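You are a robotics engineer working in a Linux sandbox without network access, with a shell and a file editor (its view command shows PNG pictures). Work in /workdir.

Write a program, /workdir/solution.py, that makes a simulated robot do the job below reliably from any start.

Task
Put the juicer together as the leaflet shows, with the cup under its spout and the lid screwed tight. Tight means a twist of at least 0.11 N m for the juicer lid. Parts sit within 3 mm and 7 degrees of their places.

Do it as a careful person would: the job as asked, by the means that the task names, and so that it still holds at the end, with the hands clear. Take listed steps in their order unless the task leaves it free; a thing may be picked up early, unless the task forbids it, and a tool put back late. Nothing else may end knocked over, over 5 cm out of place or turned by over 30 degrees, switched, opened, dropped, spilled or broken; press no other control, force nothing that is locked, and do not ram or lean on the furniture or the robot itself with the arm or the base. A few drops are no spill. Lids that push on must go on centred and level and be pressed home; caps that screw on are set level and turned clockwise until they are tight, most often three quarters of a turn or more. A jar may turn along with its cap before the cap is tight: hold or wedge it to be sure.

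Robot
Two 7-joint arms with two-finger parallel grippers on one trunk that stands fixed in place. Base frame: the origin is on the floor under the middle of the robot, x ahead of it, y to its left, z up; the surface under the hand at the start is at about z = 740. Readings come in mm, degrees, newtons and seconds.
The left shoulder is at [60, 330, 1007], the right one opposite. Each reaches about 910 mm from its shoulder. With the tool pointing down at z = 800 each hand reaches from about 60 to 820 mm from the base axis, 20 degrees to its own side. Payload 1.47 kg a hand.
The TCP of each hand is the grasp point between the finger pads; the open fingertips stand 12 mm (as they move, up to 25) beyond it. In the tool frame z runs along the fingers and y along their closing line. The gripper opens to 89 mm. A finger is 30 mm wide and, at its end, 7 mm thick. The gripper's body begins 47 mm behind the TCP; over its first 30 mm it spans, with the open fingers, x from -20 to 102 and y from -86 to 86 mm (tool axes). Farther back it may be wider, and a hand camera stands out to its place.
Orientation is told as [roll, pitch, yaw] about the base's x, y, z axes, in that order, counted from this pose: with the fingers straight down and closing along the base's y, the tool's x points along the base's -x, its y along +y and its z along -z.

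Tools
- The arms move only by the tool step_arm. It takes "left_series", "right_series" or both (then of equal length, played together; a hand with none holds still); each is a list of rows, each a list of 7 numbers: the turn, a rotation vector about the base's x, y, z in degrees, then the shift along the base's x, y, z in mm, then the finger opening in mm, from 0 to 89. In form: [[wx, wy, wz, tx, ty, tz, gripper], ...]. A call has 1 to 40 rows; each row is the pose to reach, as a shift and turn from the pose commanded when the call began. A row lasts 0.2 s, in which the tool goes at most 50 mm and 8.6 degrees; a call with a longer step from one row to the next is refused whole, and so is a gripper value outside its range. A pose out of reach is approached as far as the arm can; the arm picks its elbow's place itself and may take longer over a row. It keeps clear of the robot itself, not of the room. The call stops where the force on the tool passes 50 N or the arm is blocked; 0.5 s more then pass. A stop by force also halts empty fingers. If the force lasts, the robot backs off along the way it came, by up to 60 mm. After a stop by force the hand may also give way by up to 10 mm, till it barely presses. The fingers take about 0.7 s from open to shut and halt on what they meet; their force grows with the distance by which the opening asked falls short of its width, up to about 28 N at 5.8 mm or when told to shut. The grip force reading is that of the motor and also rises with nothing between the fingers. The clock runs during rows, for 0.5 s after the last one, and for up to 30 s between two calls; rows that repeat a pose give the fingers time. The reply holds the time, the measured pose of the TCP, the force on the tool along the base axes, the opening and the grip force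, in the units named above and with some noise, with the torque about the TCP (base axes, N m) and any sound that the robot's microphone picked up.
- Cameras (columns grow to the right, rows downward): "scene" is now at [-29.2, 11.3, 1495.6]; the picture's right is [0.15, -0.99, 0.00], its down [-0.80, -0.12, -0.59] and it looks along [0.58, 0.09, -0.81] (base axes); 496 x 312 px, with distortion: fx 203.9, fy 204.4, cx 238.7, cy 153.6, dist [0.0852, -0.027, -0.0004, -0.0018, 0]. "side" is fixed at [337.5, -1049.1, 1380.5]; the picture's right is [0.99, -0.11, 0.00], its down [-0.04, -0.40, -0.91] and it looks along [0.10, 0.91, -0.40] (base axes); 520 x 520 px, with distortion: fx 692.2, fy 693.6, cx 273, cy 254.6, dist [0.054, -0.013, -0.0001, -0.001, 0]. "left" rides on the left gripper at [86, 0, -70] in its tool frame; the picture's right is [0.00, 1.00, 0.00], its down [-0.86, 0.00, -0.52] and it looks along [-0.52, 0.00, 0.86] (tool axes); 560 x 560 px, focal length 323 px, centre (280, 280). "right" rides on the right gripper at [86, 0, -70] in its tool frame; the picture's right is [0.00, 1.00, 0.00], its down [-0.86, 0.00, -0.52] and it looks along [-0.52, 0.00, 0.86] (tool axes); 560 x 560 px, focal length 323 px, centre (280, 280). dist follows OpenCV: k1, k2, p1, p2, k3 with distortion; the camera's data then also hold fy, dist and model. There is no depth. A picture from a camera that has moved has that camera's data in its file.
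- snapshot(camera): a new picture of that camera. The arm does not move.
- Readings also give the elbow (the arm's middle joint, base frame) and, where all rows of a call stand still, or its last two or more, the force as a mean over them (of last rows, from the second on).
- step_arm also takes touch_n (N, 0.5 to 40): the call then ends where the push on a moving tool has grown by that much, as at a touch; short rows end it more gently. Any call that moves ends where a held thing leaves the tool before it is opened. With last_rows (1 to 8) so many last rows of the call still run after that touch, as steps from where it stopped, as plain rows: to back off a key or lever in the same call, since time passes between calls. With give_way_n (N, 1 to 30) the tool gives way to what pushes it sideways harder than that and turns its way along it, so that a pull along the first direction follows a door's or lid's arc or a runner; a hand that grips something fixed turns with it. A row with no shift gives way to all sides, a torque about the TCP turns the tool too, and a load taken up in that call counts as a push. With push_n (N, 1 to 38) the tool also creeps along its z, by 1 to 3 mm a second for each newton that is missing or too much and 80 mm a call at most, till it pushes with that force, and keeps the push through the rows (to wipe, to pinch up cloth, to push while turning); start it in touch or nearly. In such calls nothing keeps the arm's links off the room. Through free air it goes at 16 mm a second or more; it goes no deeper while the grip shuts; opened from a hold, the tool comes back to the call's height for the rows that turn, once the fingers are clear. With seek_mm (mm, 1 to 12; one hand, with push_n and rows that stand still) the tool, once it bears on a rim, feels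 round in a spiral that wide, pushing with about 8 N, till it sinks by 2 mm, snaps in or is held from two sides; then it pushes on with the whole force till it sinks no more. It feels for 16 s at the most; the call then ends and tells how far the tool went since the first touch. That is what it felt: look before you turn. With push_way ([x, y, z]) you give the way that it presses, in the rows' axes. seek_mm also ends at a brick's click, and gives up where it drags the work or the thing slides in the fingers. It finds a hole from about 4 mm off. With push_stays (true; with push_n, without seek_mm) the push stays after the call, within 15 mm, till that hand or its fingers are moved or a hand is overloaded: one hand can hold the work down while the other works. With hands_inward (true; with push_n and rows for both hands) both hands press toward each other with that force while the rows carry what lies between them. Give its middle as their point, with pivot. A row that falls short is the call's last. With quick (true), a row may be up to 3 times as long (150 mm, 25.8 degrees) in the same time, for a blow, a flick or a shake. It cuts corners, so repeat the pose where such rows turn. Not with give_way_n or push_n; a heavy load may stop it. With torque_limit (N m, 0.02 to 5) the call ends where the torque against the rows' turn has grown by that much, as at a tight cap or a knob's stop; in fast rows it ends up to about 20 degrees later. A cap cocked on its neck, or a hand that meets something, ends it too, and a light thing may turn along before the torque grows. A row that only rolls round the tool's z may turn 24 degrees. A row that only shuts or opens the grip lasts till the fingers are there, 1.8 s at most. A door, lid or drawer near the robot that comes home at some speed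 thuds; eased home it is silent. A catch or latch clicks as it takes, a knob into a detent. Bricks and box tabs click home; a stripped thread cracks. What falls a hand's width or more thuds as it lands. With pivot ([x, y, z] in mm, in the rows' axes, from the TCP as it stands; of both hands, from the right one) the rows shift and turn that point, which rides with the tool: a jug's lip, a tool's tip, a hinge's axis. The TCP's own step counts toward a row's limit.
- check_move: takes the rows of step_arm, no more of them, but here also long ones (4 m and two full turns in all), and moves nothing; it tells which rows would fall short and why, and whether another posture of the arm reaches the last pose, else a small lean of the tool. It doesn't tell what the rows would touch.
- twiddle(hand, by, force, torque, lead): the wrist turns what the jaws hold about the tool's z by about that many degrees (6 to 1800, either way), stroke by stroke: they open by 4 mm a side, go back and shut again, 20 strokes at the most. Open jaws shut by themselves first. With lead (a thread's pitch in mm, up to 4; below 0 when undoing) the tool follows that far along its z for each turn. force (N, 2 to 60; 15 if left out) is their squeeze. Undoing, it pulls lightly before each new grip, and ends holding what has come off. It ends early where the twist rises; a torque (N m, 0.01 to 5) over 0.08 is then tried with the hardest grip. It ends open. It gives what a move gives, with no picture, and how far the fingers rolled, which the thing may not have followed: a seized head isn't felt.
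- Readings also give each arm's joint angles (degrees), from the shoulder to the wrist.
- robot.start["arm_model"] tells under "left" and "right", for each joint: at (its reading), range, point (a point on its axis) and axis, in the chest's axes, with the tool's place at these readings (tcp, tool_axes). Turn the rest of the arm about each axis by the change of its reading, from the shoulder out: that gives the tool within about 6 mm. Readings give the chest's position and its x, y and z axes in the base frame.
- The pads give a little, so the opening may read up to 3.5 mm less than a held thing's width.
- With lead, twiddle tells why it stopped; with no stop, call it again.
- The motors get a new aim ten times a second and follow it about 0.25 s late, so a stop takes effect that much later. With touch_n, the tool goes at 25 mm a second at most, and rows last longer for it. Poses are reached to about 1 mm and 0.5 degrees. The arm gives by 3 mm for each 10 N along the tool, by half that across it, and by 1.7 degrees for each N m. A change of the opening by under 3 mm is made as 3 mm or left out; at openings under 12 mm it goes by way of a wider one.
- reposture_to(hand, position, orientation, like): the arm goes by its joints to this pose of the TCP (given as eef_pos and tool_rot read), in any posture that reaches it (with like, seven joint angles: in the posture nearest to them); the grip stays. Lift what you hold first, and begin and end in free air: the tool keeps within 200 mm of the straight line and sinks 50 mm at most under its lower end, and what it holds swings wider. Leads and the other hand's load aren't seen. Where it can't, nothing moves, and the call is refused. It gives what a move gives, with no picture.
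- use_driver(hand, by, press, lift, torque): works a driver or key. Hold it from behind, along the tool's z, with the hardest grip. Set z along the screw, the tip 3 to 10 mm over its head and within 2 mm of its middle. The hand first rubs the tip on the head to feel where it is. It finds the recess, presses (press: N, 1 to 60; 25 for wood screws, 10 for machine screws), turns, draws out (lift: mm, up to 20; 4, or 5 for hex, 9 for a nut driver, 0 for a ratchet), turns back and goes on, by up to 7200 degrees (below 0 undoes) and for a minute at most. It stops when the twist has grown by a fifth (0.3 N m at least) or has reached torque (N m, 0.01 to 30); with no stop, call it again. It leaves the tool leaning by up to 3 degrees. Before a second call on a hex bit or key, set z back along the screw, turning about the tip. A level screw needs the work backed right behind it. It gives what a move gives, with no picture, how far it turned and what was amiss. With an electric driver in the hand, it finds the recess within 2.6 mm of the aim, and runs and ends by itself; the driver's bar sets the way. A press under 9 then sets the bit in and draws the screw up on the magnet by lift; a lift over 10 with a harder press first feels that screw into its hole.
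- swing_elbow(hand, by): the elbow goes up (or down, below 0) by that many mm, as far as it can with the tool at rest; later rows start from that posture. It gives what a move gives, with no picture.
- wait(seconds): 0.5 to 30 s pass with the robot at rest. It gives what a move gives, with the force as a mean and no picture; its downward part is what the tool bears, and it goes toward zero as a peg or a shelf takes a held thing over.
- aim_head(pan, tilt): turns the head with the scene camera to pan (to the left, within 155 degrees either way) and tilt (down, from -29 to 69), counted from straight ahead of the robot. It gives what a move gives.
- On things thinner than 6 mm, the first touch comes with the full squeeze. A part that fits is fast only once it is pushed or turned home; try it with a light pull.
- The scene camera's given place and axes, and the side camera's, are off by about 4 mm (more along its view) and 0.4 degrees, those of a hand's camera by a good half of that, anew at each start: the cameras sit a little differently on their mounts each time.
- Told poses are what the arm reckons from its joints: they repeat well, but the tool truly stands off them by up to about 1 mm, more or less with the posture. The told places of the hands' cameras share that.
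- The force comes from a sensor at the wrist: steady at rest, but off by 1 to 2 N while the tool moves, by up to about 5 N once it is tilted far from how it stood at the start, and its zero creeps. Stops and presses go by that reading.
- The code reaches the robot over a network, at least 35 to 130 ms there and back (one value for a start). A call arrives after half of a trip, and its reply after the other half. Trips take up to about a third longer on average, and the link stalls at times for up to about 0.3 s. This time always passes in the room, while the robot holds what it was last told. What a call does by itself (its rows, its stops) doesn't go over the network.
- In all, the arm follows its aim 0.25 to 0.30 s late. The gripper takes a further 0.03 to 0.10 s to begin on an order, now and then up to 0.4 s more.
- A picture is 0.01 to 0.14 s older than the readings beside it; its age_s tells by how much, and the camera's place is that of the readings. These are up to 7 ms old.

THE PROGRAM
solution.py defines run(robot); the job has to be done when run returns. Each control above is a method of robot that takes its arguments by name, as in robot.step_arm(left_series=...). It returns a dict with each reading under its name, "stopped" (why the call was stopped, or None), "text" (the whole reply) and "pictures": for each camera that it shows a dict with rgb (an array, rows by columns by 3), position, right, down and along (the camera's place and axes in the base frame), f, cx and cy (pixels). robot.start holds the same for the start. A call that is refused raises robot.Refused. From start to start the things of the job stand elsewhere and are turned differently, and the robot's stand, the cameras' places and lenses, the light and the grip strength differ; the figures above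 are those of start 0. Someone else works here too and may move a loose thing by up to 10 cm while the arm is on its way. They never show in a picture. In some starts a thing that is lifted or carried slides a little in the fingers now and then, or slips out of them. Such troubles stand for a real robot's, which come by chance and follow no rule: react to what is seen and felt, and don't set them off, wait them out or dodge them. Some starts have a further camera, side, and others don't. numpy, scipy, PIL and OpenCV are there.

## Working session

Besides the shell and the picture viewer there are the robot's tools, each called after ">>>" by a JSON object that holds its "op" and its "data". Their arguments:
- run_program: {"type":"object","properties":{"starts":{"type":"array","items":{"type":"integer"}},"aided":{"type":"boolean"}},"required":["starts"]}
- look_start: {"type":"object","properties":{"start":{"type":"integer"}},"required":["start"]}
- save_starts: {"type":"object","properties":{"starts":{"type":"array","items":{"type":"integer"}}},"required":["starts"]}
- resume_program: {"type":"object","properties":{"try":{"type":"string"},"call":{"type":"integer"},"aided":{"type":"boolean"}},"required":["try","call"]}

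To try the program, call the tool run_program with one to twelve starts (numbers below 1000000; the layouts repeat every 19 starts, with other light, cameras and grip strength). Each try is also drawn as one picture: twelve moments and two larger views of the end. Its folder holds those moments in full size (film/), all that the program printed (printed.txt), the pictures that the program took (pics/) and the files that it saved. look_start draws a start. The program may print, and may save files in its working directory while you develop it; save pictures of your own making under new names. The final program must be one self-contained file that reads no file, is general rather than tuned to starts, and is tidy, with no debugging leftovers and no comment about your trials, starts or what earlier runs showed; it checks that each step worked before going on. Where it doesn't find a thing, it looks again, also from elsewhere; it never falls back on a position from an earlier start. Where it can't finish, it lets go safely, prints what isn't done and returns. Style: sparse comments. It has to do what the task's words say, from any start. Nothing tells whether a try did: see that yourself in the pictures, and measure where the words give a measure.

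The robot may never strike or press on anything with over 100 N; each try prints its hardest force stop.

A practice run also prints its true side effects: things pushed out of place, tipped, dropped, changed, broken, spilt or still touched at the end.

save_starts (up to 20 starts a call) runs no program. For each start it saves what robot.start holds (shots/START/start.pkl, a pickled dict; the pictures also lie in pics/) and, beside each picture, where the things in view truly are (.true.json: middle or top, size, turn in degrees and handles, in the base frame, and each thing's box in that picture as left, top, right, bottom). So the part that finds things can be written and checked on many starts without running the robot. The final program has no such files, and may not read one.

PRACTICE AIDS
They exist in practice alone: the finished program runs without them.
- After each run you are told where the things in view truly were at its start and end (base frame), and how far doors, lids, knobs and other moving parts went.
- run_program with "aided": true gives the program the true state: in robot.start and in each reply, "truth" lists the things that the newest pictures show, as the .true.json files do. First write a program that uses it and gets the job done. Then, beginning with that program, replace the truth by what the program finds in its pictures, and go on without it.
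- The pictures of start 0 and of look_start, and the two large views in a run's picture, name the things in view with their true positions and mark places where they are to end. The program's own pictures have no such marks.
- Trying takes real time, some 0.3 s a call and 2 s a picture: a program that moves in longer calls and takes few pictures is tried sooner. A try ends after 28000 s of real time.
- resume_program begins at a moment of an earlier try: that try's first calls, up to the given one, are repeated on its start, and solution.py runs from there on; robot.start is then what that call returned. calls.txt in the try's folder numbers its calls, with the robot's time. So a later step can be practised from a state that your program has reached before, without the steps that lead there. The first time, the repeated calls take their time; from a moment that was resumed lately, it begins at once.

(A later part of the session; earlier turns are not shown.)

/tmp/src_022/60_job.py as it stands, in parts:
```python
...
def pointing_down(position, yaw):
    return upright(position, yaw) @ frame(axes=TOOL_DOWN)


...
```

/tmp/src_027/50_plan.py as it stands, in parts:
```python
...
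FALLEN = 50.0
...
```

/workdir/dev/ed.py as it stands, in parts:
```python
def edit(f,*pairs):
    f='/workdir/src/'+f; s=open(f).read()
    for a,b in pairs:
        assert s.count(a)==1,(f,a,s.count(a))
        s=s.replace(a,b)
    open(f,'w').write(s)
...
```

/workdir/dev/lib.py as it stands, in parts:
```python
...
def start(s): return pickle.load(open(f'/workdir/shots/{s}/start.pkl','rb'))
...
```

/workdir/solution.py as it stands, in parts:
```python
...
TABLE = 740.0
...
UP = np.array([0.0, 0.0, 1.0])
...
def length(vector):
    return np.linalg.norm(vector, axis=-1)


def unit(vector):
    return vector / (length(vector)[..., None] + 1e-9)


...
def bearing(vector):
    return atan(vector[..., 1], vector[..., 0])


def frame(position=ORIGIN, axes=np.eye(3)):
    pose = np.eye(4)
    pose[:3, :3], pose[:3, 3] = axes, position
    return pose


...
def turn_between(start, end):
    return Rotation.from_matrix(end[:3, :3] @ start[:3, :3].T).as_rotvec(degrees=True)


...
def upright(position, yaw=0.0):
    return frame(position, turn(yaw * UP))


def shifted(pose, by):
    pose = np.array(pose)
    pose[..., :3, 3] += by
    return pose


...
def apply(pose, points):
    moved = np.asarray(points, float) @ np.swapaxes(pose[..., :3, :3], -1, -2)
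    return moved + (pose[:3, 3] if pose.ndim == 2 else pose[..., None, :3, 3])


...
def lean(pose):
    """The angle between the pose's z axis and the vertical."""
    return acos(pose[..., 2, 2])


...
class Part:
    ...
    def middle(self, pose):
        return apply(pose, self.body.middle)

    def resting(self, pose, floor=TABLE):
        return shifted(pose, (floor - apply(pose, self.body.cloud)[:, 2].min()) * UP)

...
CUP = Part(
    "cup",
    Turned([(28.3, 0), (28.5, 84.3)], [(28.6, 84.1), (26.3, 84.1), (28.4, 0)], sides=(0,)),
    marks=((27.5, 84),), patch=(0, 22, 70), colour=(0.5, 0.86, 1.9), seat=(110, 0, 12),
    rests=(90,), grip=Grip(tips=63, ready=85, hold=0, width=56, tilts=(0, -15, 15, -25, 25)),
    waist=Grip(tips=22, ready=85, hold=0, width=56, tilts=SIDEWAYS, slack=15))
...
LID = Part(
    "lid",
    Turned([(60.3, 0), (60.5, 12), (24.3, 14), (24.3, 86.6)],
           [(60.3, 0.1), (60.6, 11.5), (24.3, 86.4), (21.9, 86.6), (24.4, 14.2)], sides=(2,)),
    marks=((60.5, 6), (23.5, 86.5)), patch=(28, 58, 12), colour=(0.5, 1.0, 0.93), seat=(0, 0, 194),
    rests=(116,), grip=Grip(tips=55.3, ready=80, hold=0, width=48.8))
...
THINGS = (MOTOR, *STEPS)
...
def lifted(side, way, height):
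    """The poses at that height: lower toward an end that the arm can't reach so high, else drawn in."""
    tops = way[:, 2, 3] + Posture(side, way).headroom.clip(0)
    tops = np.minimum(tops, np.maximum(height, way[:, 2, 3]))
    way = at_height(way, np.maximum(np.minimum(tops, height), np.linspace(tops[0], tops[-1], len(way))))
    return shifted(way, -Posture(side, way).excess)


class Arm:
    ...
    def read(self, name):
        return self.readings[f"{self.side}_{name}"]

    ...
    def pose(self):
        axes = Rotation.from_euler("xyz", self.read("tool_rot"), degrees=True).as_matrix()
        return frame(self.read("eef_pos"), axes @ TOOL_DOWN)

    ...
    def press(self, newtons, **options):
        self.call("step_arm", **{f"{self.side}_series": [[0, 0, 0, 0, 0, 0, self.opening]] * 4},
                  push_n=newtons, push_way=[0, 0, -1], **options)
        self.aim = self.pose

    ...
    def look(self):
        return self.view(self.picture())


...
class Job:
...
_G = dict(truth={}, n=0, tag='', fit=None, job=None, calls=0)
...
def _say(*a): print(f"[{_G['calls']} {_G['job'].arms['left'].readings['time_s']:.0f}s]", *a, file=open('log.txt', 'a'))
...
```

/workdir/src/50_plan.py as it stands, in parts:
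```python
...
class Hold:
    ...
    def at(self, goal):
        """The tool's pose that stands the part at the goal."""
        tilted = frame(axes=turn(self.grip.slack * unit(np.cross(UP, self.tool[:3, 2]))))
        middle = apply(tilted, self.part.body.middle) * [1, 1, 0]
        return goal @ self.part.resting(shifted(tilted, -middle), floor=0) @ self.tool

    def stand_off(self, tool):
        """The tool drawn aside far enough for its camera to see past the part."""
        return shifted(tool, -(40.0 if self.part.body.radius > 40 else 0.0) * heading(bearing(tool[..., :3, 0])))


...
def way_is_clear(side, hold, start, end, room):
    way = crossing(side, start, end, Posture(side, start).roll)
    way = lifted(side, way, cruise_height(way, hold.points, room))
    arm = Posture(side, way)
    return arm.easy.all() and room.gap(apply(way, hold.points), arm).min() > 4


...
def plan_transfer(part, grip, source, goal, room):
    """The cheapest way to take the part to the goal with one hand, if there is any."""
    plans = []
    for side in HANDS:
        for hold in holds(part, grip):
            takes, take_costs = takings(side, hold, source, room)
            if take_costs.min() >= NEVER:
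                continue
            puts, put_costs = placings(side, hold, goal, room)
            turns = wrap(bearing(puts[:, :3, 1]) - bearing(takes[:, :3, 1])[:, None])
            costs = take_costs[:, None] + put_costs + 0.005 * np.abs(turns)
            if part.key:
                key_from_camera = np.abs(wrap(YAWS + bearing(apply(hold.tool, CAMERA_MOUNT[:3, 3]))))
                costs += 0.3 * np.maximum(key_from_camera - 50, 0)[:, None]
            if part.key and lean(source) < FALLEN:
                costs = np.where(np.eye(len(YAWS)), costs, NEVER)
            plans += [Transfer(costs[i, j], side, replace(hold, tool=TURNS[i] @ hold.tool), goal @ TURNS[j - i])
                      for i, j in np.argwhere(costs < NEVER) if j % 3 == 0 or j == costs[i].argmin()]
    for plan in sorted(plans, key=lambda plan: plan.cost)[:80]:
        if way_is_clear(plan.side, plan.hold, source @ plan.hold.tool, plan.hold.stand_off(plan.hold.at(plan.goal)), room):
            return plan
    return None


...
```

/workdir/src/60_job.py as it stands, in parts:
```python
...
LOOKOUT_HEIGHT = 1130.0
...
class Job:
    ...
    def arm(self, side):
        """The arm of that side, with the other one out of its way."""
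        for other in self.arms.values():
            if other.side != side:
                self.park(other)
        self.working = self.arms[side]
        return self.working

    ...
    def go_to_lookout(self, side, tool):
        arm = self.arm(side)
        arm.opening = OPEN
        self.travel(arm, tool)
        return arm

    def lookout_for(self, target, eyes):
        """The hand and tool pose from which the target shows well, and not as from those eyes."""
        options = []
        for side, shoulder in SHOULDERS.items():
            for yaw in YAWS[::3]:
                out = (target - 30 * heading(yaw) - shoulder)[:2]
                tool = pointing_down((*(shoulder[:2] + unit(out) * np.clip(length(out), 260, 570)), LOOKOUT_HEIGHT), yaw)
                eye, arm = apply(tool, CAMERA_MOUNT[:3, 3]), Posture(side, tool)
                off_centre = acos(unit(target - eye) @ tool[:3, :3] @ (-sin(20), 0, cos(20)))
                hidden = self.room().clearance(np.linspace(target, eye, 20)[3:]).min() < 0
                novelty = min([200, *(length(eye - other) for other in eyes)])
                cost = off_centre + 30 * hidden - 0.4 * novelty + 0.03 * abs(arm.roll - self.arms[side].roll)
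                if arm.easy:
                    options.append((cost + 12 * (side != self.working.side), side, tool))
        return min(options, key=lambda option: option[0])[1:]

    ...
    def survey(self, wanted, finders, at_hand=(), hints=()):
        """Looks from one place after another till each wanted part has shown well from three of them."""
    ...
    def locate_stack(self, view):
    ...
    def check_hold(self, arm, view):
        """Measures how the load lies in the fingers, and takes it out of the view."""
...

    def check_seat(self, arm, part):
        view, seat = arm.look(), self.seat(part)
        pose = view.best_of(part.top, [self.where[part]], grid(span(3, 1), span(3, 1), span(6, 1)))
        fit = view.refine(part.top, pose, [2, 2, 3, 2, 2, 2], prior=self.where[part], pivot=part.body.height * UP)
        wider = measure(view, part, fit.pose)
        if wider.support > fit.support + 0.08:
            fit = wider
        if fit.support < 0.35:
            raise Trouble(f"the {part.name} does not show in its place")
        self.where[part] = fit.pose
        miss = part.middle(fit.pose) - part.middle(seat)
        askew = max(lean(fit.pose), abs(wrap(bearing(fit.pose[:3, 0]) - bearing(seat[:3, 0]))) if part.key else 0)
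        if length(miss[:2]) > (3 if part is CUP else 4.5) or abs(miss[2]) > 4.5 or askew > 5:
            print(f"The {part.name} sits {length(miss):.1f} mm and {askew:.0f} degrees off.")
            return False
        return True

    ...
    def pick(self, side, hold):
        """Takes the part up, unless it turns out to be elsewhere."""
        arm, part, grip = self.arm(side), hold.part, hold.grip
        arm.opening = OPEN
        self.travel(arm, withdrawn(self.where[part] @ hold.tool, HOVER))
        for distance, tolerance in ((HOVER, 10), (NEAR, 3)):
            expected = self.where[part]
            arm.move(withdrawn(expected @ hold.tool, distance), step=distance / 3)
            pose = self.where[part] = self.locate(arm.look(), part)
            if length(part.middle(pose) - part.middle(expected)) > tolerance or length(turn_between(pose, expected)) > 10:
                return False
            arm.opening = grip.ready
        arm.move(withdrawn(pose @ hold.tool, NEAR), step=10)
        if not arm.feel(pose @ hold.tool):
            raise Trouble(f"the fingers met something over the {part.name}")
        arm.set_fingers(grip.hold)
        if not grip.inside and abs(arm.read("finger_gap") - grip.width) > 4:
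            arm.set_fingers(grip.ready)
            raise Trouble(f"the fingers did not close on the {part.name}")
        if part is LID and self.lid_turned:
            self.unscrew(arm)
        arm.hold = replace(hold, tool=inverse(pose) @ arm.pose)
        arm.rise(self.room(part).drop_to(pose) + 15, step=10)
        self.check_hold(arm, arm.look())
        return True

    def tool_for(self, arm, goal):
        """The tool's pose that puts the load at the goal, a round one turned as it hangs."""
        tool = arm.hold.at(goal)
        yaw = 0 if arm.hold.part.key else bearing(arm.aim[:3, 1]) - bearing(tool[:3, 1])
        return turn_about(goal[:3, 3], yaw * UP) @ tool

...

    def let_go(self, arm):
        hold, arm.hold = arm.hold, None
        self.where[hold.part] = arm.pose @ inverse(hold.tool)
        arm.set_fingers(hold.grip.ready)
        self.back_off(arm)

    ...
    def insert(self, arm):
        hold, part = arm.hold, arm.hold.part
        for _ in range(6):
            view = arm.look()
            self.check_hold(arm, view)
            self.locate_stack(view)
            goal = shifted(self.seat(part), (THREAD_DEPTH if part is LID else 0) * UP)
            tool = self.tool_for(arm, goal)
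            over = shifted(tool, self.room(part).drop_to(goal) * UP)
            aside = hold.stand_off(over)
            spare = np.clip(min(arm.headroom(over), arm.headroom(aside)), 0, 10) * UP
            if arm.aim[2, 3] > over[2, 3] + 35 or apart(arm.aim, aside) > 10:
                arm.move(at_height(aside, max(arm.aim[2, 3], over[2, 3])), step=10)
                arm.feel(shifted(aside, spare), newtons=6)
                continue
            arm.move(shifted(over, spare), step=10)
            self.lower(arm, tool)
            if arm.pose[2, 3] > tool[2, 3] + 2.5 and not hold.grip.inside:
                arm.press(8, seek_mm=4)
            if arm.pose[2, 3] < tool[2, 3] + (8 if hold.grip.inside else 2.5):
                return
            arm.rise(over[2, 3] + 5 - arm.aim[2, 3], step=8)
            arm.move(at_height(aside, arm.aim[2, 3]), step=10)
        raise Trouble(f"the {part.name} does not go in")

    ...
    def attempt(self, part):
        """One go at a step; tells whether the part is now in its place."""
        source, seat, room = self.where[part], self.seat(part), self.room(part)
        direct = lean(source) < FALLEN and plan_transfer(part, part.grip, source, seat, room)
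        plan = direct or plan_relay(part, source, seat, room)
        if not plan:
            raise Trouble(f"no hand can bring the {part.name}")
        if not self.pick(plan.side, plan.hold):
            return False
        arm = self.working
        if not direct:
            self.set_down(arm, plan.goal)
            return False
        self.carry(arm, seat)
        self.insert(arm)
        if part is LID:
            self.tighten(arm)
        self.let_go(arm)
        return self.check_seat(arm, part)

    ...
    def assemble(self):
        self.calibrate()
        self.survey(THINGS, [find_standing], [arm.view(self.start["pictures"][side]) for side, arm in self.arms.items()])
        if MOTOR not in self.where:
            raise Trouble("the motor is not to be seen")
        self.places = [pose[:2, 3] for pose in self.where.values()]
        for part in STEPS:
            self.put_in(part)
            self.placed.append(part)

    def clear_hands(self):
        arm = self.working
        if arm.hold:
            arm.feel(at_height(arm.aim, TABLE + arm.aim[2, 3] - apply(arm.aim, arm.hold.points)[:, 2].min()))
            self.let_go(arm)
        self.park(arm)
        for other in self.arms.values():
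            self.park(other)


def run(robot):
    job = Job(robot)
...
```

```bash
cd /workdir && grep -h -c "TRUTH MOVED juicer motor" runs/02*/log.txt | sort | uniq -c; grep "TRUTH MOVED juicer motor" runs/02*/log.txt | cut -c1-200 | head; grep "TRUTH MOVED juice cup" runs/02*/log.txt | grep -v -E "(pick|insert|recover|search|down|check)_cup" | cut -c1-200; ls runs/02* -d | wc -l
```

```text
     74 0
      1 1
runs/025_start6/log.txt:[56 146s]   ** TRUTH MOVED juicer motor [504.0, 57.0, 816.0] -> [510.0, 144.0, 816.0] tilt 0 during step_arm pick_cup l [636. -32. 883.]
runs/029_start1/log.txt:[100 187s]   ** TRUTH MOVED juice cup [634.0, 132.0, 794.0] -> [641.0, 121.0, 800.0] tilt 17 during step_arm recover_bowl l [593. 346. 854.]
runs/029_start1/log.txt:[101 188s]   ** TRUTH MOVED juice cup [641.0, 121.0, 800.0] -> [634.0, 131.0, 794.0] tilt 0 during step_arm recover_bowl l [591. 346. 882.]
75
```

```bash
cd /workdir && cat dev/ed.py; grep -h "slipped" runs/02[2-9]*/log.txt | grep CALL | sed -E 's/.*CALL (\w+ )?the (\w+) slipped.*/\2/' | sort | uniq -c; for d in runs/02[267]_*; do echo "${d#runs/} $(grep -E 'CALL.*slipped|TROUBLE' $d/log.txt | grep -v 'TROUBLE.*slipped' | sed -E 's/.*the (\w+) slipped.*at \[ *([0-9.-]+) +([0-9.-]+) +([0-9.-]+).*/\1@\4/; s/.*TROUBLE in (\w+) the (\w+).*/(\1 \2)/' | tr '\n' ' ')"; done
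```

```text
def edit(f,*pairs):
    f='/workdir/src/'+f; s=open(f).read()
    for a,b in pairs:
        assert s.count(a)==1,(f,a,s.count(a))
        s=s.replace(a,b)
    open(f,'w').write(s)
def between(f,a,b,new):
    f='/workdir/src/'+f; s=open(f).read(); i=s.index(a); j=s.index(b,i+1) if b else len(s)
    open(f,'w').write(s[:i]+new+s[j:])
     13 auger
     10 bowl
      4 cup
      5 lid
      5 pusher
022_start10 
022_start11 lid@858.3 
022_start12 
022_start13 auger@867.9 auger@865.8 
022_start14 
022_start15 
022_start16 
022_start17 bowl@871.5 
022_start18 cup@871.4 (pick cup) (pick cup) 
022_start8 bowl@1000.9 lid@858.4 
022_start9 auger@1060.5 
026_start114 
026_start115 
026_start116 auger@1061.9 (pick fingers) (pick fingers) pusher@1152.9 
026_start117 
026_start118 
026_start119 auger@1062. lid@979. 
026_start120 
026_start121 
026_start122 
026_start123 auger@1062.1 
027_start124 bowl@1013.5 auger@965.2 lid@977.4 
027_start125 (locate cup) 
027_start126 
027_start127 (locate cup) 
027_start128 (locate cage) 
027_start129 (locate cage) 
027_start130 cup@943.3 
027_start131 
027_start132 (locate cup) 
```

```bash
cd /workdir && cp -r src /tmp/src_029 && python - <<'P'
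exec(open('dev/ed.py').read())
edit('50_plan.py',
("""        if way_is_clear(plan.side, plan.hold, source @ plan.hold.tool, plan.hold.stand_off(plan.hold.at(plan.goal)), room):
            return plan
""","""        hold = plan.hold
        if way_is_clear(plan.side, hold, source @ hold.tool, hold.stand_off(hold.at(plan.goal)), room):
            return plan
"""))
edit('60_job.py',
("""                tool = pointing_down((*(shoulder[:2] + unit(out) * np.clip(length(out), 260, 570)), LOOKOUT_HEIGHT), yaw)
""","""                place = shoulder[:2] + unit(out) * np.clip(length(out), 260, 570)
                tool = pointing_down((*place, LOOKOUT_HEIGHT), yaw)
"""),
("""            if length(part.middle(pose) - part.middle(expected)) > tolerance or length(turn_between(pose, expected)) > 10:
                return False
""","""            miss = length(part.middle(pose) - part.middle(expected))
            if miss > tolerance or length(turn_between(pose, expected)) > 10:
                return False
"""),
("""        pose = self.where[part]
        self.where[part] = part.resting(pose) if lean(pose) > FALLEN else upright((*pose[:2, 3], TABLE), bearing(pose[:3, 0]))
""","""        pose = self.where[part]
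        self.where[part] = part.resting(pose if lean(pose) > FALLEN else upright(pose[:3, 3], bearing(pose[:3, 0])))
"""),
("""        self.survey(THINGS, [find_standing], [arm.view(self.start["pictures"][side]) for side, arm in self.arms.items()])
""","""        first_views = [arm.view(self.start["pictures"][side]) for side, arm in self.arms.items()]
        self.survey(THINGS, [find_standing], first_views)
"""),
("""    def check_seat(self, arm, part):
        view, seat = arm.look(), self.seat(part)
""","""    def check_seat(self, view, part):
        seat = self.seat(part)
"""),
("return self.check_seat(arm, part)","return self.check_seat(arm.look(), part)"),
("""    def let_go(self, arm):
""","""    def is_down(self, arm, goal):
        \"\"\"Whether the load has reached the goal; a lid there has caught its thread and must not be lifted.\"\"\"
        def too_high():
            return arm.pose[2, 3] - self.tool_for(arm, goal)[2, 3] > (8 if arm.hold.grip.inside else 2.5)

        if too_high() and arm.hold.part is LID:
            self.check_hold(arm, arm.look())
        return not too_high()

    def let_go(self, arm):
"""),
("""            if arm.pose[2, 3] > tool[2, 3] + 2.5 and not hold.grip.inside:
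                arm.press(8, seek_mm=4)
            if arm.pose[2, 3] < tool[2, 3] + (8 if hold.grip.inside else 2.5):
                return
""","""            if not hold.grip.inside and not self.is_down(arm, goal):
                arm.press(8, seek_mm=4)
            if self.is_down(arm, goal):
                return
"""),
("""            self.placed.append(part)

""","""            self.placed.append(part)
        self.look_over()

    def look_over(self):
        \"\"\"A last look at the cup, which stood in the open through all the other steps.\"\"\"
        view = self.go_to_lookout(*self.lookout_for(apply(self.seat(CUP), CUP.body.height * UP), [])).look()
        self.locate_stack(view)
        self.placed.remove(CUP)
        self.where[CUP] = self.seat(CUP)
        if self.check_seat(view, CUP):
            self.placed.append(CUP)

"""))
P
./build.sh dev; awk 'length>120{print FILENAME": "FNR": "length}' src/*.py; python -m pyflakes solution.py 2>&1 | head
```

```text
1622 lines
python3.13: No module named pyflakes
```

```bash
cd /workdir && cat >> solution.py <<'P'
_lower = Job.lower
def lower(self, arm, tool):
    if arm.hold.part is LID and _G['tag'].startswith('insert') and not _G.get('slid'):
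        _G['slid'] = 1; arm.hold.tool = shifted(arm.hold.tool, -4 * UP); tool -= frame(4 * UP) - np.eye(4); _say('  ** FAKE SLIDE')
    _lower(self, arm, tool)
Job.lower = lower
P
```

```text
(no output)
```

>>> {"op": "run_program", "data": {"starts": [2,4,7,9,11,14,15,18], "aided": true}}

```text
start 2: the program ran to its end; ended at 488 s after 268 calls; force stops 0; side effects: none; picture: runs/030_start2/film.png
truly, at the start (base frame, mm): juicer motor middle [390.0, 82.0, 816.0], turned -48.0 degrees; juice cup middle [630.0, -156.0, 782.0], turned -140.0 degrees; juicer bowl middle [482.0, 289.0, 782.0], turned -7.0 degrees; wiper cage middle [309.0, 322.0, 768.0], turned 63.0 degrees; juicer sieve middle [453.0, -123.0, 774.0], turned -88.0 degrees; juicer auger middle [340.0, 440.0, 778.0], turned -86.0 degrees; food pusher middle [387.0, -249.0, 786.0], turned -158.0 degrees; juicer lid middle [308.0, -130.0, 783.0], turned 172.0 degrees
truly, at the end (base frame, mm): juicer motor middle [390.0, 82.0, 816.0], turned -48.0 degrees; juice cup middle [436.0, 30.0, 794.0], turned -171.0 degrees; juicer bowl middle [379.0, 94.0, 902.0], turned -49.0 degrees; wiper cage middle [363.0, 112.0, 893.0], turned 24.0 degrees; juicer sieve middle [363.0, 112.0, 899.0], turned -78.0 degrees; juicer auger middle [363.0, 112.0, 907.0], turned -136.0 degrees; food pusher middle [363.0, 112.0, 1001.0], turned -166.0 degrees; juicer lid middle [363.0, 112.0, 977.0], turned -67.0 degrees; carrying handle middle [295.0, 685.0, 830.0], turned -90.0 degrees; lolly stick middle [345.0, 685.0, 809.0], turned -90.0 degrees; lolly stick middle [405.0, 685.0, 809.0], turned -90.0 degrees; lolly stick middle [465.0, 685.0, 809.0], turned -90.0 degrees; lolly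 stick middle [525.0, 685.0, 809.0], turned -90.0 degrees; stick holder middle [420.0, 685.0, 780.0], turned -90.0 degrees; napkin middle [417.0, -691.0, 757.0], its own corners [[443.0, -604.0, 741.0], [443.0, -728.0, 756.0], [451.0, -843.0, 741.0], [324.0, -628.0, 741.0]], 35% lying open
Setback: the pusher slipped out of the fingers.
The juicer is assembled and its lid is tight.
real 364 cpu 61

start 4: the program ran to its end; ended at 450 s after 253 calls; force stops 0; side effects: none; picture: runs/030_start4/film.png
truly, at the start (base frame, mm): juicer motor middle [608.0, -19.0, 816.0], turned 5.0 degrees; juice cup middle [587.0, -389.0, 782.0], turned -86.0 degrees; juicer bowl middle [561.0, 191.0, 782.0], turned -125.0 degrees; wiper cage middle [416.0, -22.0, 768.0], turned -104.0 degrees; juicer sieve middle [676.0, -204.0, 774.0], turned 89.0 degrees; juicer auger middle [401.0, 357.0, 778.0], turned -59.0 degrees; food pusher middle [410.0, -339.0, 786.0], turned 101.0 degrees; juicer lid middle [462.0, -218.0, 783.0], turned -74.0 degrees
truly, at the end (base frame, mm): juicer motor middle [608.0, -19.0, 816.0], turned 5.0 degrees; juice cup middle [676.0, -12.0, 794.0], turned -112.0 degrees; juicer bowl middle [591.0, -21.0, 902.0], turned 4.0 degrees; wiper cage middle [566.0, -23.0, 893.0], turned -99.0 degrees; juicer sieve middle [566.0, -23.0, 899.0], turned 105.0 degrees; juicer auger middle [567.0, -23.0, 907.0], turned -95.0 degrees; food pusher middle [567.0, -21.0, 1001.0], turned 125.0 degrees; juicer lid middle [567.0, -22.0, 977.0], turned 32.0 degrees; carrying handle middle [395.0, 585.0, 830.0], turned -90.0 degrees; lolly stick middle [445.0, 585.0, 809.0], turned -90.0 degrees; lolly stick middle [505.0, 585.0,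 809.0], turned -90.0 degrees; lolly stick middle [565.0, 585.0, 809.0], turned -90.0 degrees; stick holder middle [520.0, 585.0, 780.0], turned -90.0 degrees; lolly stick middle [625.0, 585.0, 809.0], turned -90.0 degrees
The auger sits 6.6 mm and 1 degrees off.
The juicer is assembled and its lid is tight.
real 309 cpu 32

start 7: the program ran to its end; ended at 368 s after 211 calls; force stops 0; side effects: none; picture: runs/030_start7/film.png
truly, at the start (base frame, mm): juicer motor middle [459.0, 24.0, 816.0], turned 177.0 degrees; juice cup middle [674.0, -296.0, 782.0], turned 179.0 degrees; juicer bowl middle [441.0, 237.0, 782.0], turned -108.0 degrees; wiper cage middle [415.0, 478.0, 768.0], turned -152.0 degrees; juicer sieve middle [509.0, -184.0, 774.0], turned -136.0 degrees; juicer auger middle [233.0, 90.0, 778.0], turned -80.0 degrees; food pusher middle [360.0, -130.0, 786.0], turned -141.0 degrees; juicer lid middle [312.0, -255.0, 783.0], turned -174.0 degrees
truly, at the end (base frame, mm): juicer motor middle [459.0, 25.0, 816.0], turned 177.0 degrees; juice cup middle [389.0, 29.0, 794.0], turned 116.0 degrees; juicer bowl middle [476.0, 24.0, 902.0], turned 175.0 degrees; wiper cage middle [500.0, 23.0, 893.0], turned 154.0 degrees; juicer sieve middle [500.0, 22.0, 899.0], turned -120.0 degrees; juicer auger middle [500.0, 22.0, 907.0], turned -61.0 degrees; food pusher middle [500.0, 21.0, 1001.0], turned -114.0 degrees; juicer lid middle [500.0, 22.0, 977.0], turned -48.0 degrees; carrying handle middle [295.0, 635.0, 830.0], turned -90.0 degrees; lolly stick middle [345.0, 635.0, 809.0], turned -90.0 degrees; lolly stick middle [405.0, 635.0, 809.0], turned -90.0 degrees; lolly stick middle [465.0, 635.0, 809.0], turned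 -90.0 degrees; lolly stick middle [525.0, 635.0, 809.0], turned -90.0 degrees; stick holder middle [420.0, 635.0, 780.0], turned -90.0 degrees
The juicer is assembled and its lid is tight.
real 273 cpu 28

start 9: the program ran to its end; ended at 457 s after 247 calls; force stops 0; side effects: none; picture: runs/030_start9/film.png
truly, at the start (base frame, mm): juicer motor middle [477.0, -91.0, 816.0], turned -4.0 degrees; juice cup middle [533.0, -436.0, 782.0], turned 11.0 degrees; juicer bowl middle [524.0, 221.0, 782.0], turned 46.0 degrees; wiper cage middle [289.0, 12.0, 768.0], turned -95.0 degrees; juicer sieve middle [562.0, -312.0, 774.0], turned 107.0 degrees; juicer auger middle [302.0, 328.0, 778.0], turned -5.0 degrees; food pusher middle [304.0, -418.0, 786.0], turned 129.0 degrees; juicer lid middle [340.0, -290.0, 783.0], turned 85.0 degrees
truly, at the end (base frame, mm): juicer motor middle [477.0, -92.0, 816.0], turned -4.0 degrees; juice cup middle [545.0, -96.0, 794.0], turned -23.0 degrees; juicer bowl middle [460.0, -91.0, 902.0], turned -6.0 degrees; wiper cage middle [437.0, -89.0, 893.0], turned -88.0 degrees; juicer sieve middle [437.0, -89.0, 899.0], turned 132.0 degrees; juicer auger middle [436.0, -89.0, 907.0], turned -60.0 degrees; food pusher middle [437.0, -89.0, 1001.0], turned -167.0 degrees; juicer lid middle [437.0, -89.0, 977.0], turned -169.0 degrees; carrying handle middle [295.0, 535.0, 830.0], turned -90.0 degrees; lolly stick middle [345.0, 535.0, 809.0], turned -90.0 degrees; lolly stick middle [405.0, 535.0, 809.0], turned -90.0 degrees; lolly stick middle [465.0, 535.0, 809.0], turned -90.0 degrees; lolly stick middle [525.0, 535.0, 809.0], turned -90.0 degrees; stick holder middle [420.0, 535.0, 780.0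], turned -90.0 degrees
Setback: the cage is not where it was.
The juicer is assembled and its lid is tight.
real 357 cpu 48

start 11: the program ran to its end; ended at 698 s after 360 calls; force stops 0; side effects: none; picture: runs/030_start11/film.png
truly, at the start (base frame, mm): juicer motor middle [597.0, -76.0, 816.0], turned -129.0 degrees; juice cup middle [647.0, -416.0, 782.0], turned -9.0 degrees; juicer bowl middle [515.0, 160.0, 782.0], turned -169.0 degrees; wiper cage middle [401.0, 2.0, 768.0], turned 85.0 degrees; juicer sieve middle [654.0, -294.0, 774.0], turned -116.0 degrees; juicer auger middle [440.0, 335.0, 778.0], turned -45.0 degrees; food pusher middle [534.0, -395.0, 786.0], turned -105.0 degrees; juicer lid middle [382.0, -160.0, 783.0], turned -4.0 degrees
truly, at the end (base frame, mm): juicer motor middle [597.0, -76.0, 816.0], turned -129.0 degrees; juice cup middle [553.0, -130.0, 794.0], turned 79.0 degrees; juicer bowl middle [608.0, -62.0, 902.0], turned -131.0 degrees; wiper cage middle [623.0, -45.0, 893.0], turned 66.0 degrees; juicer sieve middle [623.0, -44.0, 899.0], turned -136.0 degrees; juicer auger middle [623.0, -44.0, 907.0], turned -95.0 degrees; food pusher middle [624.0, -44.0, 1001.0], turned -154.0 degrees; juicer lid middle [623.0, -44.0, 977.0], turned 85.0 degrees; carrying handle middle [395.0, 535.0, 830.0], turned -90.0 degrees; lolly stick middle [445.0, 535.0, 809.0], turned -90.0 degrees; lolly stick middle [505.0, 535.0, 809.0], turned -90.0 degrees; lolly stick middle [565.0, 535.0, 809.0], turned -90.0 degrees; stick holder middle [520.0, 535.0, 780.0], turned -90.0 degrees; lolly stick middle [625.0, 535.0, 809.0], turned -90.0 degrees
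Setback: the cup slipped out of the fingers.
Setback: the cage is not where it was.
Setback: the auger slipped out of the fingers.
The cup sits 22.8 mm and 16 degrees off.
Not in place: cup.
real 493 cpu 123

start 14: the program ran to its end; ended at 592 s after 314 calls; force stops 0; side effects: none; picture: runs/030_start14/film.png
truly, at the start (base frame, mm): juicer motor middle [504.0, 32.0, 816.0], turned 7.0 degrees; juice cup middle [552.0, -321.0, 782.0], turned 22.0 degrees; juicer bowl middle [508.0, 422.0, 782.0], turned 82.0 degrees; wiper cage middle [406.0, 232.0, 768.0], turned 170.0 degrees; juicer sieve middle [631.0, -168.0, 774.0], turned 15.0 degrees; juicer auger middle [671.0, 40.0, 778.0], turned -175.0 degrees; food pusher middle [440.0, -124.0, 786.0], turned -99.0 degrees; juicer lid middle [419.0, -265.0, 783.0], turned 4.0 degrees
truly, at the end (base frame, mm): juicer motor middle [504.0, 32.0, 816.0], turned 6.0 degrees; juice cup middle [573.0, 39.0, 794.0], turned -97.0 degrees; juicer bowl middle [488.0, 29.0, 902.0], turned 4.0 degrees; wiper cage middle [464.0, 28.0, 893.0], turned 156.0 degrees; juicer sieve middle [464.0, 27.0, 899.0], turned 31.0 degrees; juicer auger middle [464.0, 27.0, 907.0], turned 171.0 degrees; food pusher middle [464.0, 27.0, 1001.0], turned -124.0 degrees; juicer lid middle [464.0, 27.0, 977.0], turned 127.0 degrees; carrying handle middle [395.0, 635.0, 830.0], turned -90.0 degrees; lolly stick middle [445.0, 635.0, 809.0], turned -90.0 degrees; lolly stick middle [505.0, 635.0, 809.0], turned -90.0 degrees; lolly stick middle [565.0, 635.0, 809.0], turned -90.0 degrees
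Setback: the pusher slipped out of the fingers.
The cup sits 4.0 mm and 1 degrees off.
Not in place: cup.
real 447 cpu 125

start 15: the program ran to its end; ended at 389 s after 226 calls; force stops 0; side effects: none; picture: runs/030_start15/film.png
truly, at the start (base frame, mm): juicer motor middle [491.0, 9.0, 816.0], turned 102.0 degrees; juice cup middle [563.0, -327.0, 782.0], turned 93.0 degrees; juicer bowl middle [489.0, 265.0, 782.0], turned 128.0 degrees; wiper cage middle [310.0, -22.0, 768.0], turned -161.0 degrees; juicer sieve middle [574.0, -196.0, 774.0], turned -82.0 degrees; juicer auger middle [273.0, 228.0, 778.0], turned -175.0 degrees; food pusher middle [458.0, -225.0, 786.0], turned -138.0 degrees; juicer lid middle [303.0, -251.0, 783.0], turned -4.0 degrees; juicer leaflet middle [779.0, -23.0, 873.0], turned -80.0 degrees
truly, at the end (base frame, mm): juicer motor middle [491.0, 9.0, 816.0], turned 102.0 degrees; juice cup middle [476.0, 78.0, 794.0], turned 84.0 degrees; juicer bowl middle [495.0, -7.0, 902.0], turned 100.0 degrees; wiper cage middle [499.0, -30.0, 893.0], turned -151.0 degrees; juicer sieve middle [499.0, -31.0, 899.0], turned -73.0 degrees; juicer auger middle [499.0, -31.0, 907.0], turned 155.0 degrees; food pusher middle [499.0, -32.0, 1001.0], turned -116.0 degrees; juicer lid middle [499.0, -31.0, 977.0], turned 116.0 degrees; carrying handle middle [295.0, 635.0, 830.0], turned -90.0 degrees; lolly stick middle [345.0, 635.0, 809.0], turned -90.0 degrees; lolly stick middle [405.0, 635.0, 809.0], turned -90.0 degrees; lolly stick middle [465.0, 635.0, 809.0], turned -90.0 degrees; lolly stick middle [525.0, 635.0, 809.0], turned -90.0 degrees; stick holder middle [420.0, 635.0, 780.0], turned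 -90.0 degrees
The juicer is assembled and its lid is tight.
real 281 cpu 29

start 18: the program ran to its end; ended at 463 s after 252 calls; force stops 0; side effects: none; picture: runs/030_start18/film.png
truly, at the start (base frame, mm): juicer motor middle [344.0, 85.0, 816.0], turned 98.0 degrees; juice cup middle [601.0, -235.0, 782.0], turned 90.0 degrees; juicer bowl middle [534.0, 250.0, 782.0], turned 75.0 degrees; wiper cage middle [341.0, 298.0, 768.0], turned -81.0 degrees; juicer sieve middle [495.0, -84.0, 774.0], turned 2.0 degrees; juicer auger middle [349.0, 445.0, 778.0], turned -22.0 degrees; food pusher middle [496.0, -213.0, 786.0], turned 11.0 degrees; juicer lid middle [278.0, -182.0, 783.0], turned 168.0 degrees
truly, at the end (base frame, mm): juicer motor middle [344.0, 85.0, 816.0], turned 97.0 degrees; juice cup middle [336.0, 154.0, 794.0], turned 87.0 degrees; juicer bowl middle [346.0, 68.0, 902.0], turned 95.0 degrees; wiper cage middle [349.0, 44.0, 893.0], turned -115.0 degrees; juicer sieve middle [349.0, 44.0, 899.0], turned 7.0 degrees; juicer auger middle [349.0, 45.0, 907.0], turned -90.0 degrees; food pusher middle [350.0, 44.0, 1001.0], turned 49.0 degrees; juicer lid middle [349.0, 44.0, 977.0], turned -88.0 degrees; carrying handle middle [295.0, 685.0, 830.0], turned -90.0 degrees; lolly stick middle [345.0, 685.0, 809.0], turned -90.0 degrees; lolly stick middle [405.0, 685.0, 809.0], turned -90.0 degrees; lolly stick middle [465.0, 685.0, 809.0], turned -90.0 degrees; lolly stick middle [525.0, 685.0, 809.0], turned -90.0 degrees; stick holder middle [420.0, 685.0, 780.0], turned -90.0 degrees; napkin middle [417.0, -691.0, 757.0], its own corners [[443.0, -604.0, 741.0], [443.0, -728.0, 756.0], [451.0, -843.0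, 741.0], [324.0, -628.0, 741.0]], 35% lying open
Setback: the auger slipped out of the fingers.
The juicer is assembled and its lid is tight.
real 339 cpu 60
```

```bash
cd /workdir && for s in 2 4 7 9 11 14 15 18; do echo "== $s"; grep -A4 "FAKE SLIDE" runs/030_start$s/log.txt | cut -c1-130 | grep -v "stopped in"; tail -3 runs/030_start$s/log.txt | grep -v reposture | cut -c1-170; done; grep -B12 -A25 "NOT SEATED" runs/030_start4/log.txt | cut -c1-200 | grep -v reposture| head -50; cat dev/lib.py
```

```text
== 2
[170 264s]   ** FAKE SLIDE
[174 268s]   hold #35 sup 0.57/172 in hand [ 0.3 -0.4 76.6] gap 48.3 err [-0.4 -0.7  1.5] lean 0.1/0 j [ 29. -20.   6. 129.   2.  
[174 268s]   inserted [ 0.  -0.4  4.7] F [-0.3, 0.1, 0.1]
[266 481s]   stack #51 sup 0.79/495 err [ 0.3 -0.4  0.3] lean 0.0/0 dyaw -0.4
[266 481s]   seated #51 sup 0.72/152 [-0.1 -1.  -0.3] err [-0.2 -1.1  0.5] lean 0.2/0 TRUE [-0.2 -0.7] [752.0, 837.0]
== 4
[210 355s]   ** FAKE SLIDE
[214 360s]   hold #42 sup 0.61/172 in hand [ 0.1  0.1 76.1] gap 48.8 err [ 1.1 -0.6  2.2] lean 0.6/0 j [34. 24. -3. 78.  1. 78. 75
[214 360s]   inserted [ 0.4 -0.2  5.2] F [1.0, 0.4, 0.1]
[251 443s]   stack #49 sup 0.68/582 err [-0.   0.6  1.1] lean 0.0/0 dyaw 0.3
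[251 443s]   seated #49 sup 0.55/164 [ 1.3  0.  -1.4] err [1.5 0.5 0.2] lean 0.7/0 TRUE [-0.7  1. ] [752.0, 837.0]
== 7
[170 276s]   ** FAKE SLIDE
[174 281s]   hold #35 sup 0.53/175 in hand [ 0.9 -0.4 78.2] gap 48.9 err [0.5 0.9 0.7] lean 1.4/0 j [ 40.  12.  -6.  94.   2.  74.
[174 281s]   inserted [ 1.1 -0.2  4.5] F [0.7, -1.2, -0.1]
[209 361s]   stack #42 sup 0.72/600 err [ 1.3 -1.3 -0.1] lean 0.0/0 dyaw -0.7
[209 361s]   seated #42 sup 0.81/162 [ 0.2 -0.2  1.7] err [ 2.3 -0.8  2.1] lean 0.7/0 TRUE [-1.1  0.4] [752.0, 837.0]
== 9
[192 326s]   ** FAKE SLIDE
[196 330s]   hold #39 sup 0.67/173 in hand [ 0.  -0.2 76.8] gap 48.8 err [-0.6 -0.5  1.7] lean 0.3/0 j [ 49.  17.  -2.  87.   0.  
[196 330s]   inserted [-0.3 -0.6  4.7] F [0.2, -0.2, 0.3]
[245 452s]   stack #47 sup 0.82/523 err [ 1.  -0.2  0.4] lean 0.0/0 dyaw -0.6
[245 452s]   seated #47 sup 0.83/162 [ 0.1 -0.2  0.5] err [ 1.2 -2.1  1.4] lean 0.9/0 TRUE [-0.8  0.8] [752.0, 837.0]
== 11
[317 608s]   ** FAKE SLIDE
[321 613s]   hold #61 sup 0.71/173 in hand [ 0.6 -0.3 76.8] gap 48.8 err [ 0.3 -0.4  1.6] lean 0.2/0 j [ 33.  34. -10.  62.   6.  
[321 613s]   inserted [0.2 0.1 5.4] F [-0.7, 0.9, 0.0]
[358 693s]   stack #68 sup 0.76/284 err [1.2 0.9 0. ] lean 0.0/0 dyaw -1.2
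[358 693s]   !! NOT SEATED #68 sup 0.69/152 [-19.6 -20.2 -13.9] err [-11.9  -8.8 -15.1] lean 15.8/0 TRUE [-0.6 -0.4] [752.0, 837.0]
== 14
[178 290s]   ** FAKE SLIDE
[182 294s]   hold #35 sup 0.66/175 in hand [-0.3  0.1 77.7] gap 48.6 err [ 0.3 -0.2  1.4] lean 0.1/0 j [24. 12. 20. 94. -5. 74. 48
[182 294s]   inserted [ 0.7 -0.4  4.6] F [2.6, -0.4, 0.2]
[312 586s]   stack #62 sup 0.74/296 err [ 0.4 -0.9  0.5] lean 0.0/0 dyaw -1.6
[312 586s]   !! NOT SEATED #62 sup 0.75/150 [0.6 3.9 1.5] err [ 0.2 -0.1  2.5] lean 0.9/0 TRUE [ 0.4 -0.2] [752.0, 837.0]
== 15
[181 298s]   ** FAKE SLIDE
[185 302s]   hold #35 sup 0.64/174 in hand [ 0.2 -0.  77.3] gap 48.8 err [ 0.4 -0.4  1.2] lean 0.1/0 j [ 47.  18.  -9.  85.   3.  
[185 302s]   inserted [-0.  -0.4  4.7] F [-0.3, 0.0, 0.0]
[221 380s]   seated #41 sup 0.68/122 [ 0.8 -1.6  1.4] err [ 1.  -1.1  0.2] lean 0.8/0 TRUE [-0.5 -0.9] [955.0, 1047.0]
[225 384s]   stack #42 sup 0.73/246 err [ 0.6 -1.3 -0.9] lean 0.0/0 dyaw -0.3
[225 384s]   seated #42 sup 0.68/161 [-0.3  4.   0. ] err [ 1.6 -0.3 -0.4] lean 2.1/0 TRUE [-0.7  1.5] [752.0, 837.0]
== 18
[206 362s]   ** FAKE SLIDE
[210 367s]   hold #41 sup 0.65/173 in hand [-0.3  0.4 76.8] gap 48.8 err [-0.8 -0.9  1.8] lean 0.4/0 j [ 55. -14. -10. 123.  -3.  
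[210 367s]   inserted [ 0.2 -0.6  4.9] F [0.0, 0.2, 0.1]
[250 457s]   stack #48 sup 0.66/623 err [-0.2 -0.2  0.8] lean 0.0/0 dyaw -0.7
[250 457s]   seated #48 sup 0.71/163 [-0.3 -0.2 -1.5] err [-0.2 -0.6 -0.2] lean 0.7/0 TRUE [0.4 0.5] [752.0, 837.0]
[122 214s]   hold #24 sup 0.91/126 in hand [-0.8 -0.  69.9] gap 62.8 err [-0.1  0.6  0.8] lean 0.5/1 j [ 21.  27.  20.  69. -10.  86. 106.]
[122 214s]   stack #24 sup 0.69/203 err [0.5 1.  0.5] lean 0.0/0 dyaw 0.4
[124 220s]   inserted [ 0.3 -0.8  1.2] F [0.3, -0.4, 1.3]
[129 226s]   seated #25 sup 0.79/144 [ 0.1 -0.4  0.8] err [-0.3  0.   1.3] lean 0.0/0 TRUE [0.8 0.6] [865.0, 933.0]
[129 226s] PICK auger left yaw 70 tilt 0 beta 0 room 515 j [  -5.  -10.   -0.  154.   -0.   36. -115.]
[135 238s]   locate #26 sup 0.63/102 err [-0.3 -0.4  0. ] lean 0.0/0
[138 241s]   locate #27 sup 0.61/101 err [-0.2 -0.2  0. ] lean 0.0/0
[144 248s]   hold #28 sup 0.82/67 in hand [-0.  -0.4 86.9] gap 15.6 err [-0.6 -0.5  0.3] lean 1.1/0 j [ -13.  -16.    9.  151.    3.   45. -117.]
[148 256s]   hold #29 sup 0.62/65 in hand [ 1.   0.1 86.1] gap 15.6 err [-1.  -0.1  1.5] lean 0.4/1 j [  19.   36.   28.   55.  -15.   93. -103.]
[148 256s]   stack #29 sup 0.60/353 err [0.8 0.8 0.6] lean 0.0/0 dyaw 0.2
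[150 262s]     step_arm l [569.1 -21.1 957.1] F [-0.2, 0.2, -0.2] j [  14.   33.   28.   77.  -15.   74. -102.] ["stopped in row 20 (left hand): the force on the tool changed by as much as was asked; 
[150 262s]   inserted [-0.3 -0.6  1.4] F [-0.2, 0.2, -0.2]
[155 268s]   !! NOT SEATED #30 sup 0.78/103 [-1.7 -1.9  5.8] err [-2.3 -2.   6.4] lean 1.0/0 TRUE [0.8 0.6] [869.0, 945.0]
[155 268s] PICK auger right yaw -104 tilt 1 beta 0 room 185 j [ 31.  23.   0.  88.  -0.  68. -44.]
[162 284s]   locate #31 sup 0.75/103 err [-0.8 -2.7  0.7] lean 2.5/0
[165 287s]   locate #32 sup 0.69/101 err [-1.  -5.3 -2.8] lean 2.3/0
[165 287s] PICK auger right yaw 146 tilt 2 beta 0 room 181 j [32. 25.  0. 86. -2. 70. 67.]
[170 296s]   locate #33 sup 0.71/101 err [-2.7  1.2 -2.3] lean 2.1/0
[173 299s]   locate #34 sup 0.69/101 err [-3.   1.5 -1.3] lean 2.9/0
[179 308s]   hold #35 sup 0.63/68 in hand [ 0.1  0.4 85.3] gap 16.1 err [-2.2  0.6  0.6] lean 4.0/1 j [34. 25. -5. 70.  4. 86. 64.]
[183 311s]   hold #36 sup 0.55/69 in hand [-0.2  0.1 85.5] gap 16.1 err [-1.3  1.2  0.4] lean 0.1/4 j [36. 24. -6. 70.  1. 85. 66.]
[183 311s]   stack #36 sup 0.65/420 err [0.7 0.9 0.8] lean 0.0/0 dyaw 0.7
[185 317s]     step_arm r [566.2 -20.4 978.3] F [0.3, 0.0, -0.3] j [36. 23. -5. 84.  1. 71. 66.] ["stopped in row 17 (right hand): the force on the tool changed by as much as was asked; the commanded 
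[186 318s]     step_arm r [565.7 -20.7 978.2] F [0.2, 0.0, 0.2] j [36. 23. -5. 85.  1. 71. 66.] ["stopped in row 3 (right hand): the force on the tool changed by as much as was asked; the commanded po
[187 324s]     step_arm r [565.2 -19.5 955.1] F [0.0, -0.1, -0.3] j [36. 24. -5. 87.  0. 68. 67.] ['the right tool went since the first touch: [-0.6, 0.7, -23.0]', 'stopped in row 4 (right hand): it s
[187 324s]   inserted [-0.9  0.2 -0.2] F [0.0, -0.1, -0.3]
[192 329s]   seated #37 sup 0.77/102 [-3.1  1.9 -2.3] err [-2.5  1.4 -1.5] lean 1.8/0 TRUE [0.8 0.6] [869.0, 945.0]
[192 329s] PICK lid right yaw 120 tilt 0 beta 0 room 483 j [ 16.   5.   0. 139.   0.  36.  76.]
[196 336s]   locate #38 sup 0.66/235 err [0.4 0.6 0.5] lean 0.0/0
[199 338s]   locate #39 sup 0.64/235 err [0.5 0.4 0.5] lean 0.0/0
[205 346s]   hold #40 sup 0.55/173 in hand [ 0.2  0.1 76.5] gap 48.8 err [0.8 0.1 1.7] lean 0.5/0 j [ 26.  -0. -11. 137.   0.  43.  76.]
[209 352s]   hold #41 sup 0.58/173 in hand [ 0.5  0.1 76.4] gap 48.8 err [-0.1 -1.1  1.2] lean 0.2/0 j [37. 22. -2. 74.  1. 83. 79.]
[209 352s]   stack #41 sup 0.78/157 err [0.5 0.6 0.5] lean 0.0/0 dyaw 0.1
[210 355s]   ** FAKE SLIDE
[211 357s]     step_arm r [ 567.2  -22.2 1015.8] F [1.9, 0.4, -0.4] j [34. 23. -3. 78.  1. 78. 75.] ["stopped in row 9 (right hand): the force on the tool changed by as much as was asked; the commande
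[212 358s]     step_arm r [ 567.4  -22.  1015.8] F [1.2, 0.1, 0.1] j [34. 24. -3. 78.  1. 78. 75.] ["stopped in row 2 (right hand): the force on the tool changed by as much as was asked; the commanded
[214 360s]   hold #42 sup 0.61/172 in hand [ 0.1  0.1 76.1] gap 48.8 err [ 1.1 -0.6  2.2] lean 0.6/0 j [34. 24. -3. 78.  1. 78. 75.]
[214 360s]   inserted [ 0.4 -0.2  5.2] F [1.0, 0.4, 0.1]
import sys,glob,pickle,os,json
sys.path.insert(0,'/workdir/dev')
for _f in sorted(glob.glob('/workdir/src/*.py')): exec(compile(open(_f).read(),_f,'exec'))
import meas
from base import rpy
def calib(p):
    f=camera_mount(p); return f.pose,f.support
PART={p.name:p for p in THINGS}
def start(s): return pickle.load(open(f'/workdir/shots/{s}/start.pkl','rb'))
def tool(rep,h): return frame(rep[h+'_eef_pos'],rpy(*rep[h+'_tool_rot']))
def told(p): return frame(p['position'],np.stack([p['right'],p['down'],p['along']],1))
NAMES=dict(motor='juicer motor',cup='juice cup',bowl='juicer bowl',cage='wiper cage',sieve='juicer sieve',auger='juicer auger',lid='juicer lid',pusher='food pusher')
def true_pose(t):
    k=[a for a,b in NAMES.items() if b==t['name']][0]
    c=np.array(t['centre'],float)-{'motor':41,'bowl':24}.get(k,0)*heading(t['yaw']); c[2]=t['foot_top_z'][0]
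    return upright(c,t['yaw'])
def draw(v,shape,pose,w=None,size=560,g=.65,col=(0,255,255),extra=()):
    P,n=v.outline(shape,pose); uv=v.project(P); c=(uv.min(0)+uv.max(0))/2; h=w or (uv.max(0)-uv.min(0)).max()*.6; k=size/2/h
    M=np.array([[k,0,size/2-k*c[0]],[0,k,size/2-k*c[1]]])
    im=meas.gam(cv2.warpAffine(v.rgb.astype(np.uint8),M,(size,size),flags=cv2.INTER_CUBIC),g).copy()
    for sh,po,cl in [(shape,pose,col),*extra]:
        uv=v.project(v.outline(sh,po)[0]); fr=sample(v.free,uv)>.99
        for a,f in zip(uv@M[:,:2].T+M[:,2],fr): cv2.circle(im,(int(a[0]*16),int(a[1]*16)),18,cl if f else (255,0,255),-1,cv2.LINE_AA,4)
    return im[::-1,::-1]
_M=pickle.load(open('/workdir/dev/mounts.pkl','rb'))
def mount(s,h):
    if (s,h) not in _M: _M[s,h]=calib(start(s)['pictures'][h])[0]
    return _M[s,h]
def view(run,n,mode=0):
    d=meas.load(run,n); h=d['cam']; s=int(run.split('start')[1]); T=tool(d['rep'],h)
    v=View(d['pic'],T@mount(s,h)); v.tool=T; v.hand=h; v.gap=d['rep'][h+'_finger_gap']; v.told=told(d['pic'])
    v.truth={k:true_pose(t) for k,b in NAMES.items() for t in (d['truth'].values() if 'truth' in d else things(s)) if t['name']==b}
    return v
def things(s):
    o={}
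    for f in glob.glob(f'/workdir/shots/{s}/pics/*.true.json'):
        for t in json.load(open(f))['things']: o[t['name']]=t
    return list(o.values())
def snapview(run,n,hand=True):
    d=meas.load(run,n); h=d['cam']; T=tool(d['rep'],h)
    v=View(d['pic'],T@d['mount']); v.tool=T; v.d=d; v.name=f'{run}#{n}'
    if hand:
        for b in hand_blocks(d['rep'][h+'_finger_gap']): v.hide(apply(T,b))
    return v
def snaps(run,pat='*'): return [int(os.path.basename(f)[5:8]) for f in sorted(glob.glob(f'/workdir/runs/{run}/snap_*{pat}*'))]
def draw(v,shape,pose,w=None,size=560,g=.65,col=(0,255,255),extra=()):
    P,n=v.outline(shape,pose); uv=v.project(P); c=(uv.min(0)+uv.max(0))/2; h=w or (uv.max(0)-uv.min(0)).max()*.65; k=size/2/h
    M=np.array([[k,0,size/2-k*c[0]],[0,k,size/2-k*c[1]]])
    im=meas.gam(cv2.warpAffine(v.rgb.astype(np.uint8),M,(size,size),flags=cv2.INTER_CUBIC),g).copy()
    for sh,po,cl in [(shape,pose,col),*extra]:
        uv=v.project(v.outline(sh,po)[0]); fr=sample(v.free,uv)>.99
        for a,f in zip(uv@M[:,:2].T+M[:,2],fr): cv2.circle(im,(int(a[0]*16),int(a[1]*16)),18,cl if f else (255,0,255),-1,cv2.LINE_AA,4)
    return im[::-1,::-1]
def fit_true(v,p):
    t=v.d['truth'][NAMES[p.name]]; c=np.array(t['centre'],float)
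    po=v.best_of(p.body,tipped(p.body.middle,c,[t['tilt']],5),grid(span(6,1),span(6,1),[0]))
    return v.refine(p.body,po,[3,3,1,2,2,4],pivot=p.body.middle)
def colour_at(v,p,pose):
    i,o,z=p.patch; P=apply(pose,np.vstack([circle(r,z,24)[0] for r in np.linspace(i,o,5)[1:]]))
    rgb=(sample(v.rgb,v.project(P))+2)/(np.median(v.rgb[::4,::4][v.free[::4,::4]>0],axis=0)+2)
    return np.median(np.stack([rgb.mean(-1),rgb[:,0]/rgb[:,1],rgb[:,1]/rgb[:,2]],1),axis=0).round(2)
```

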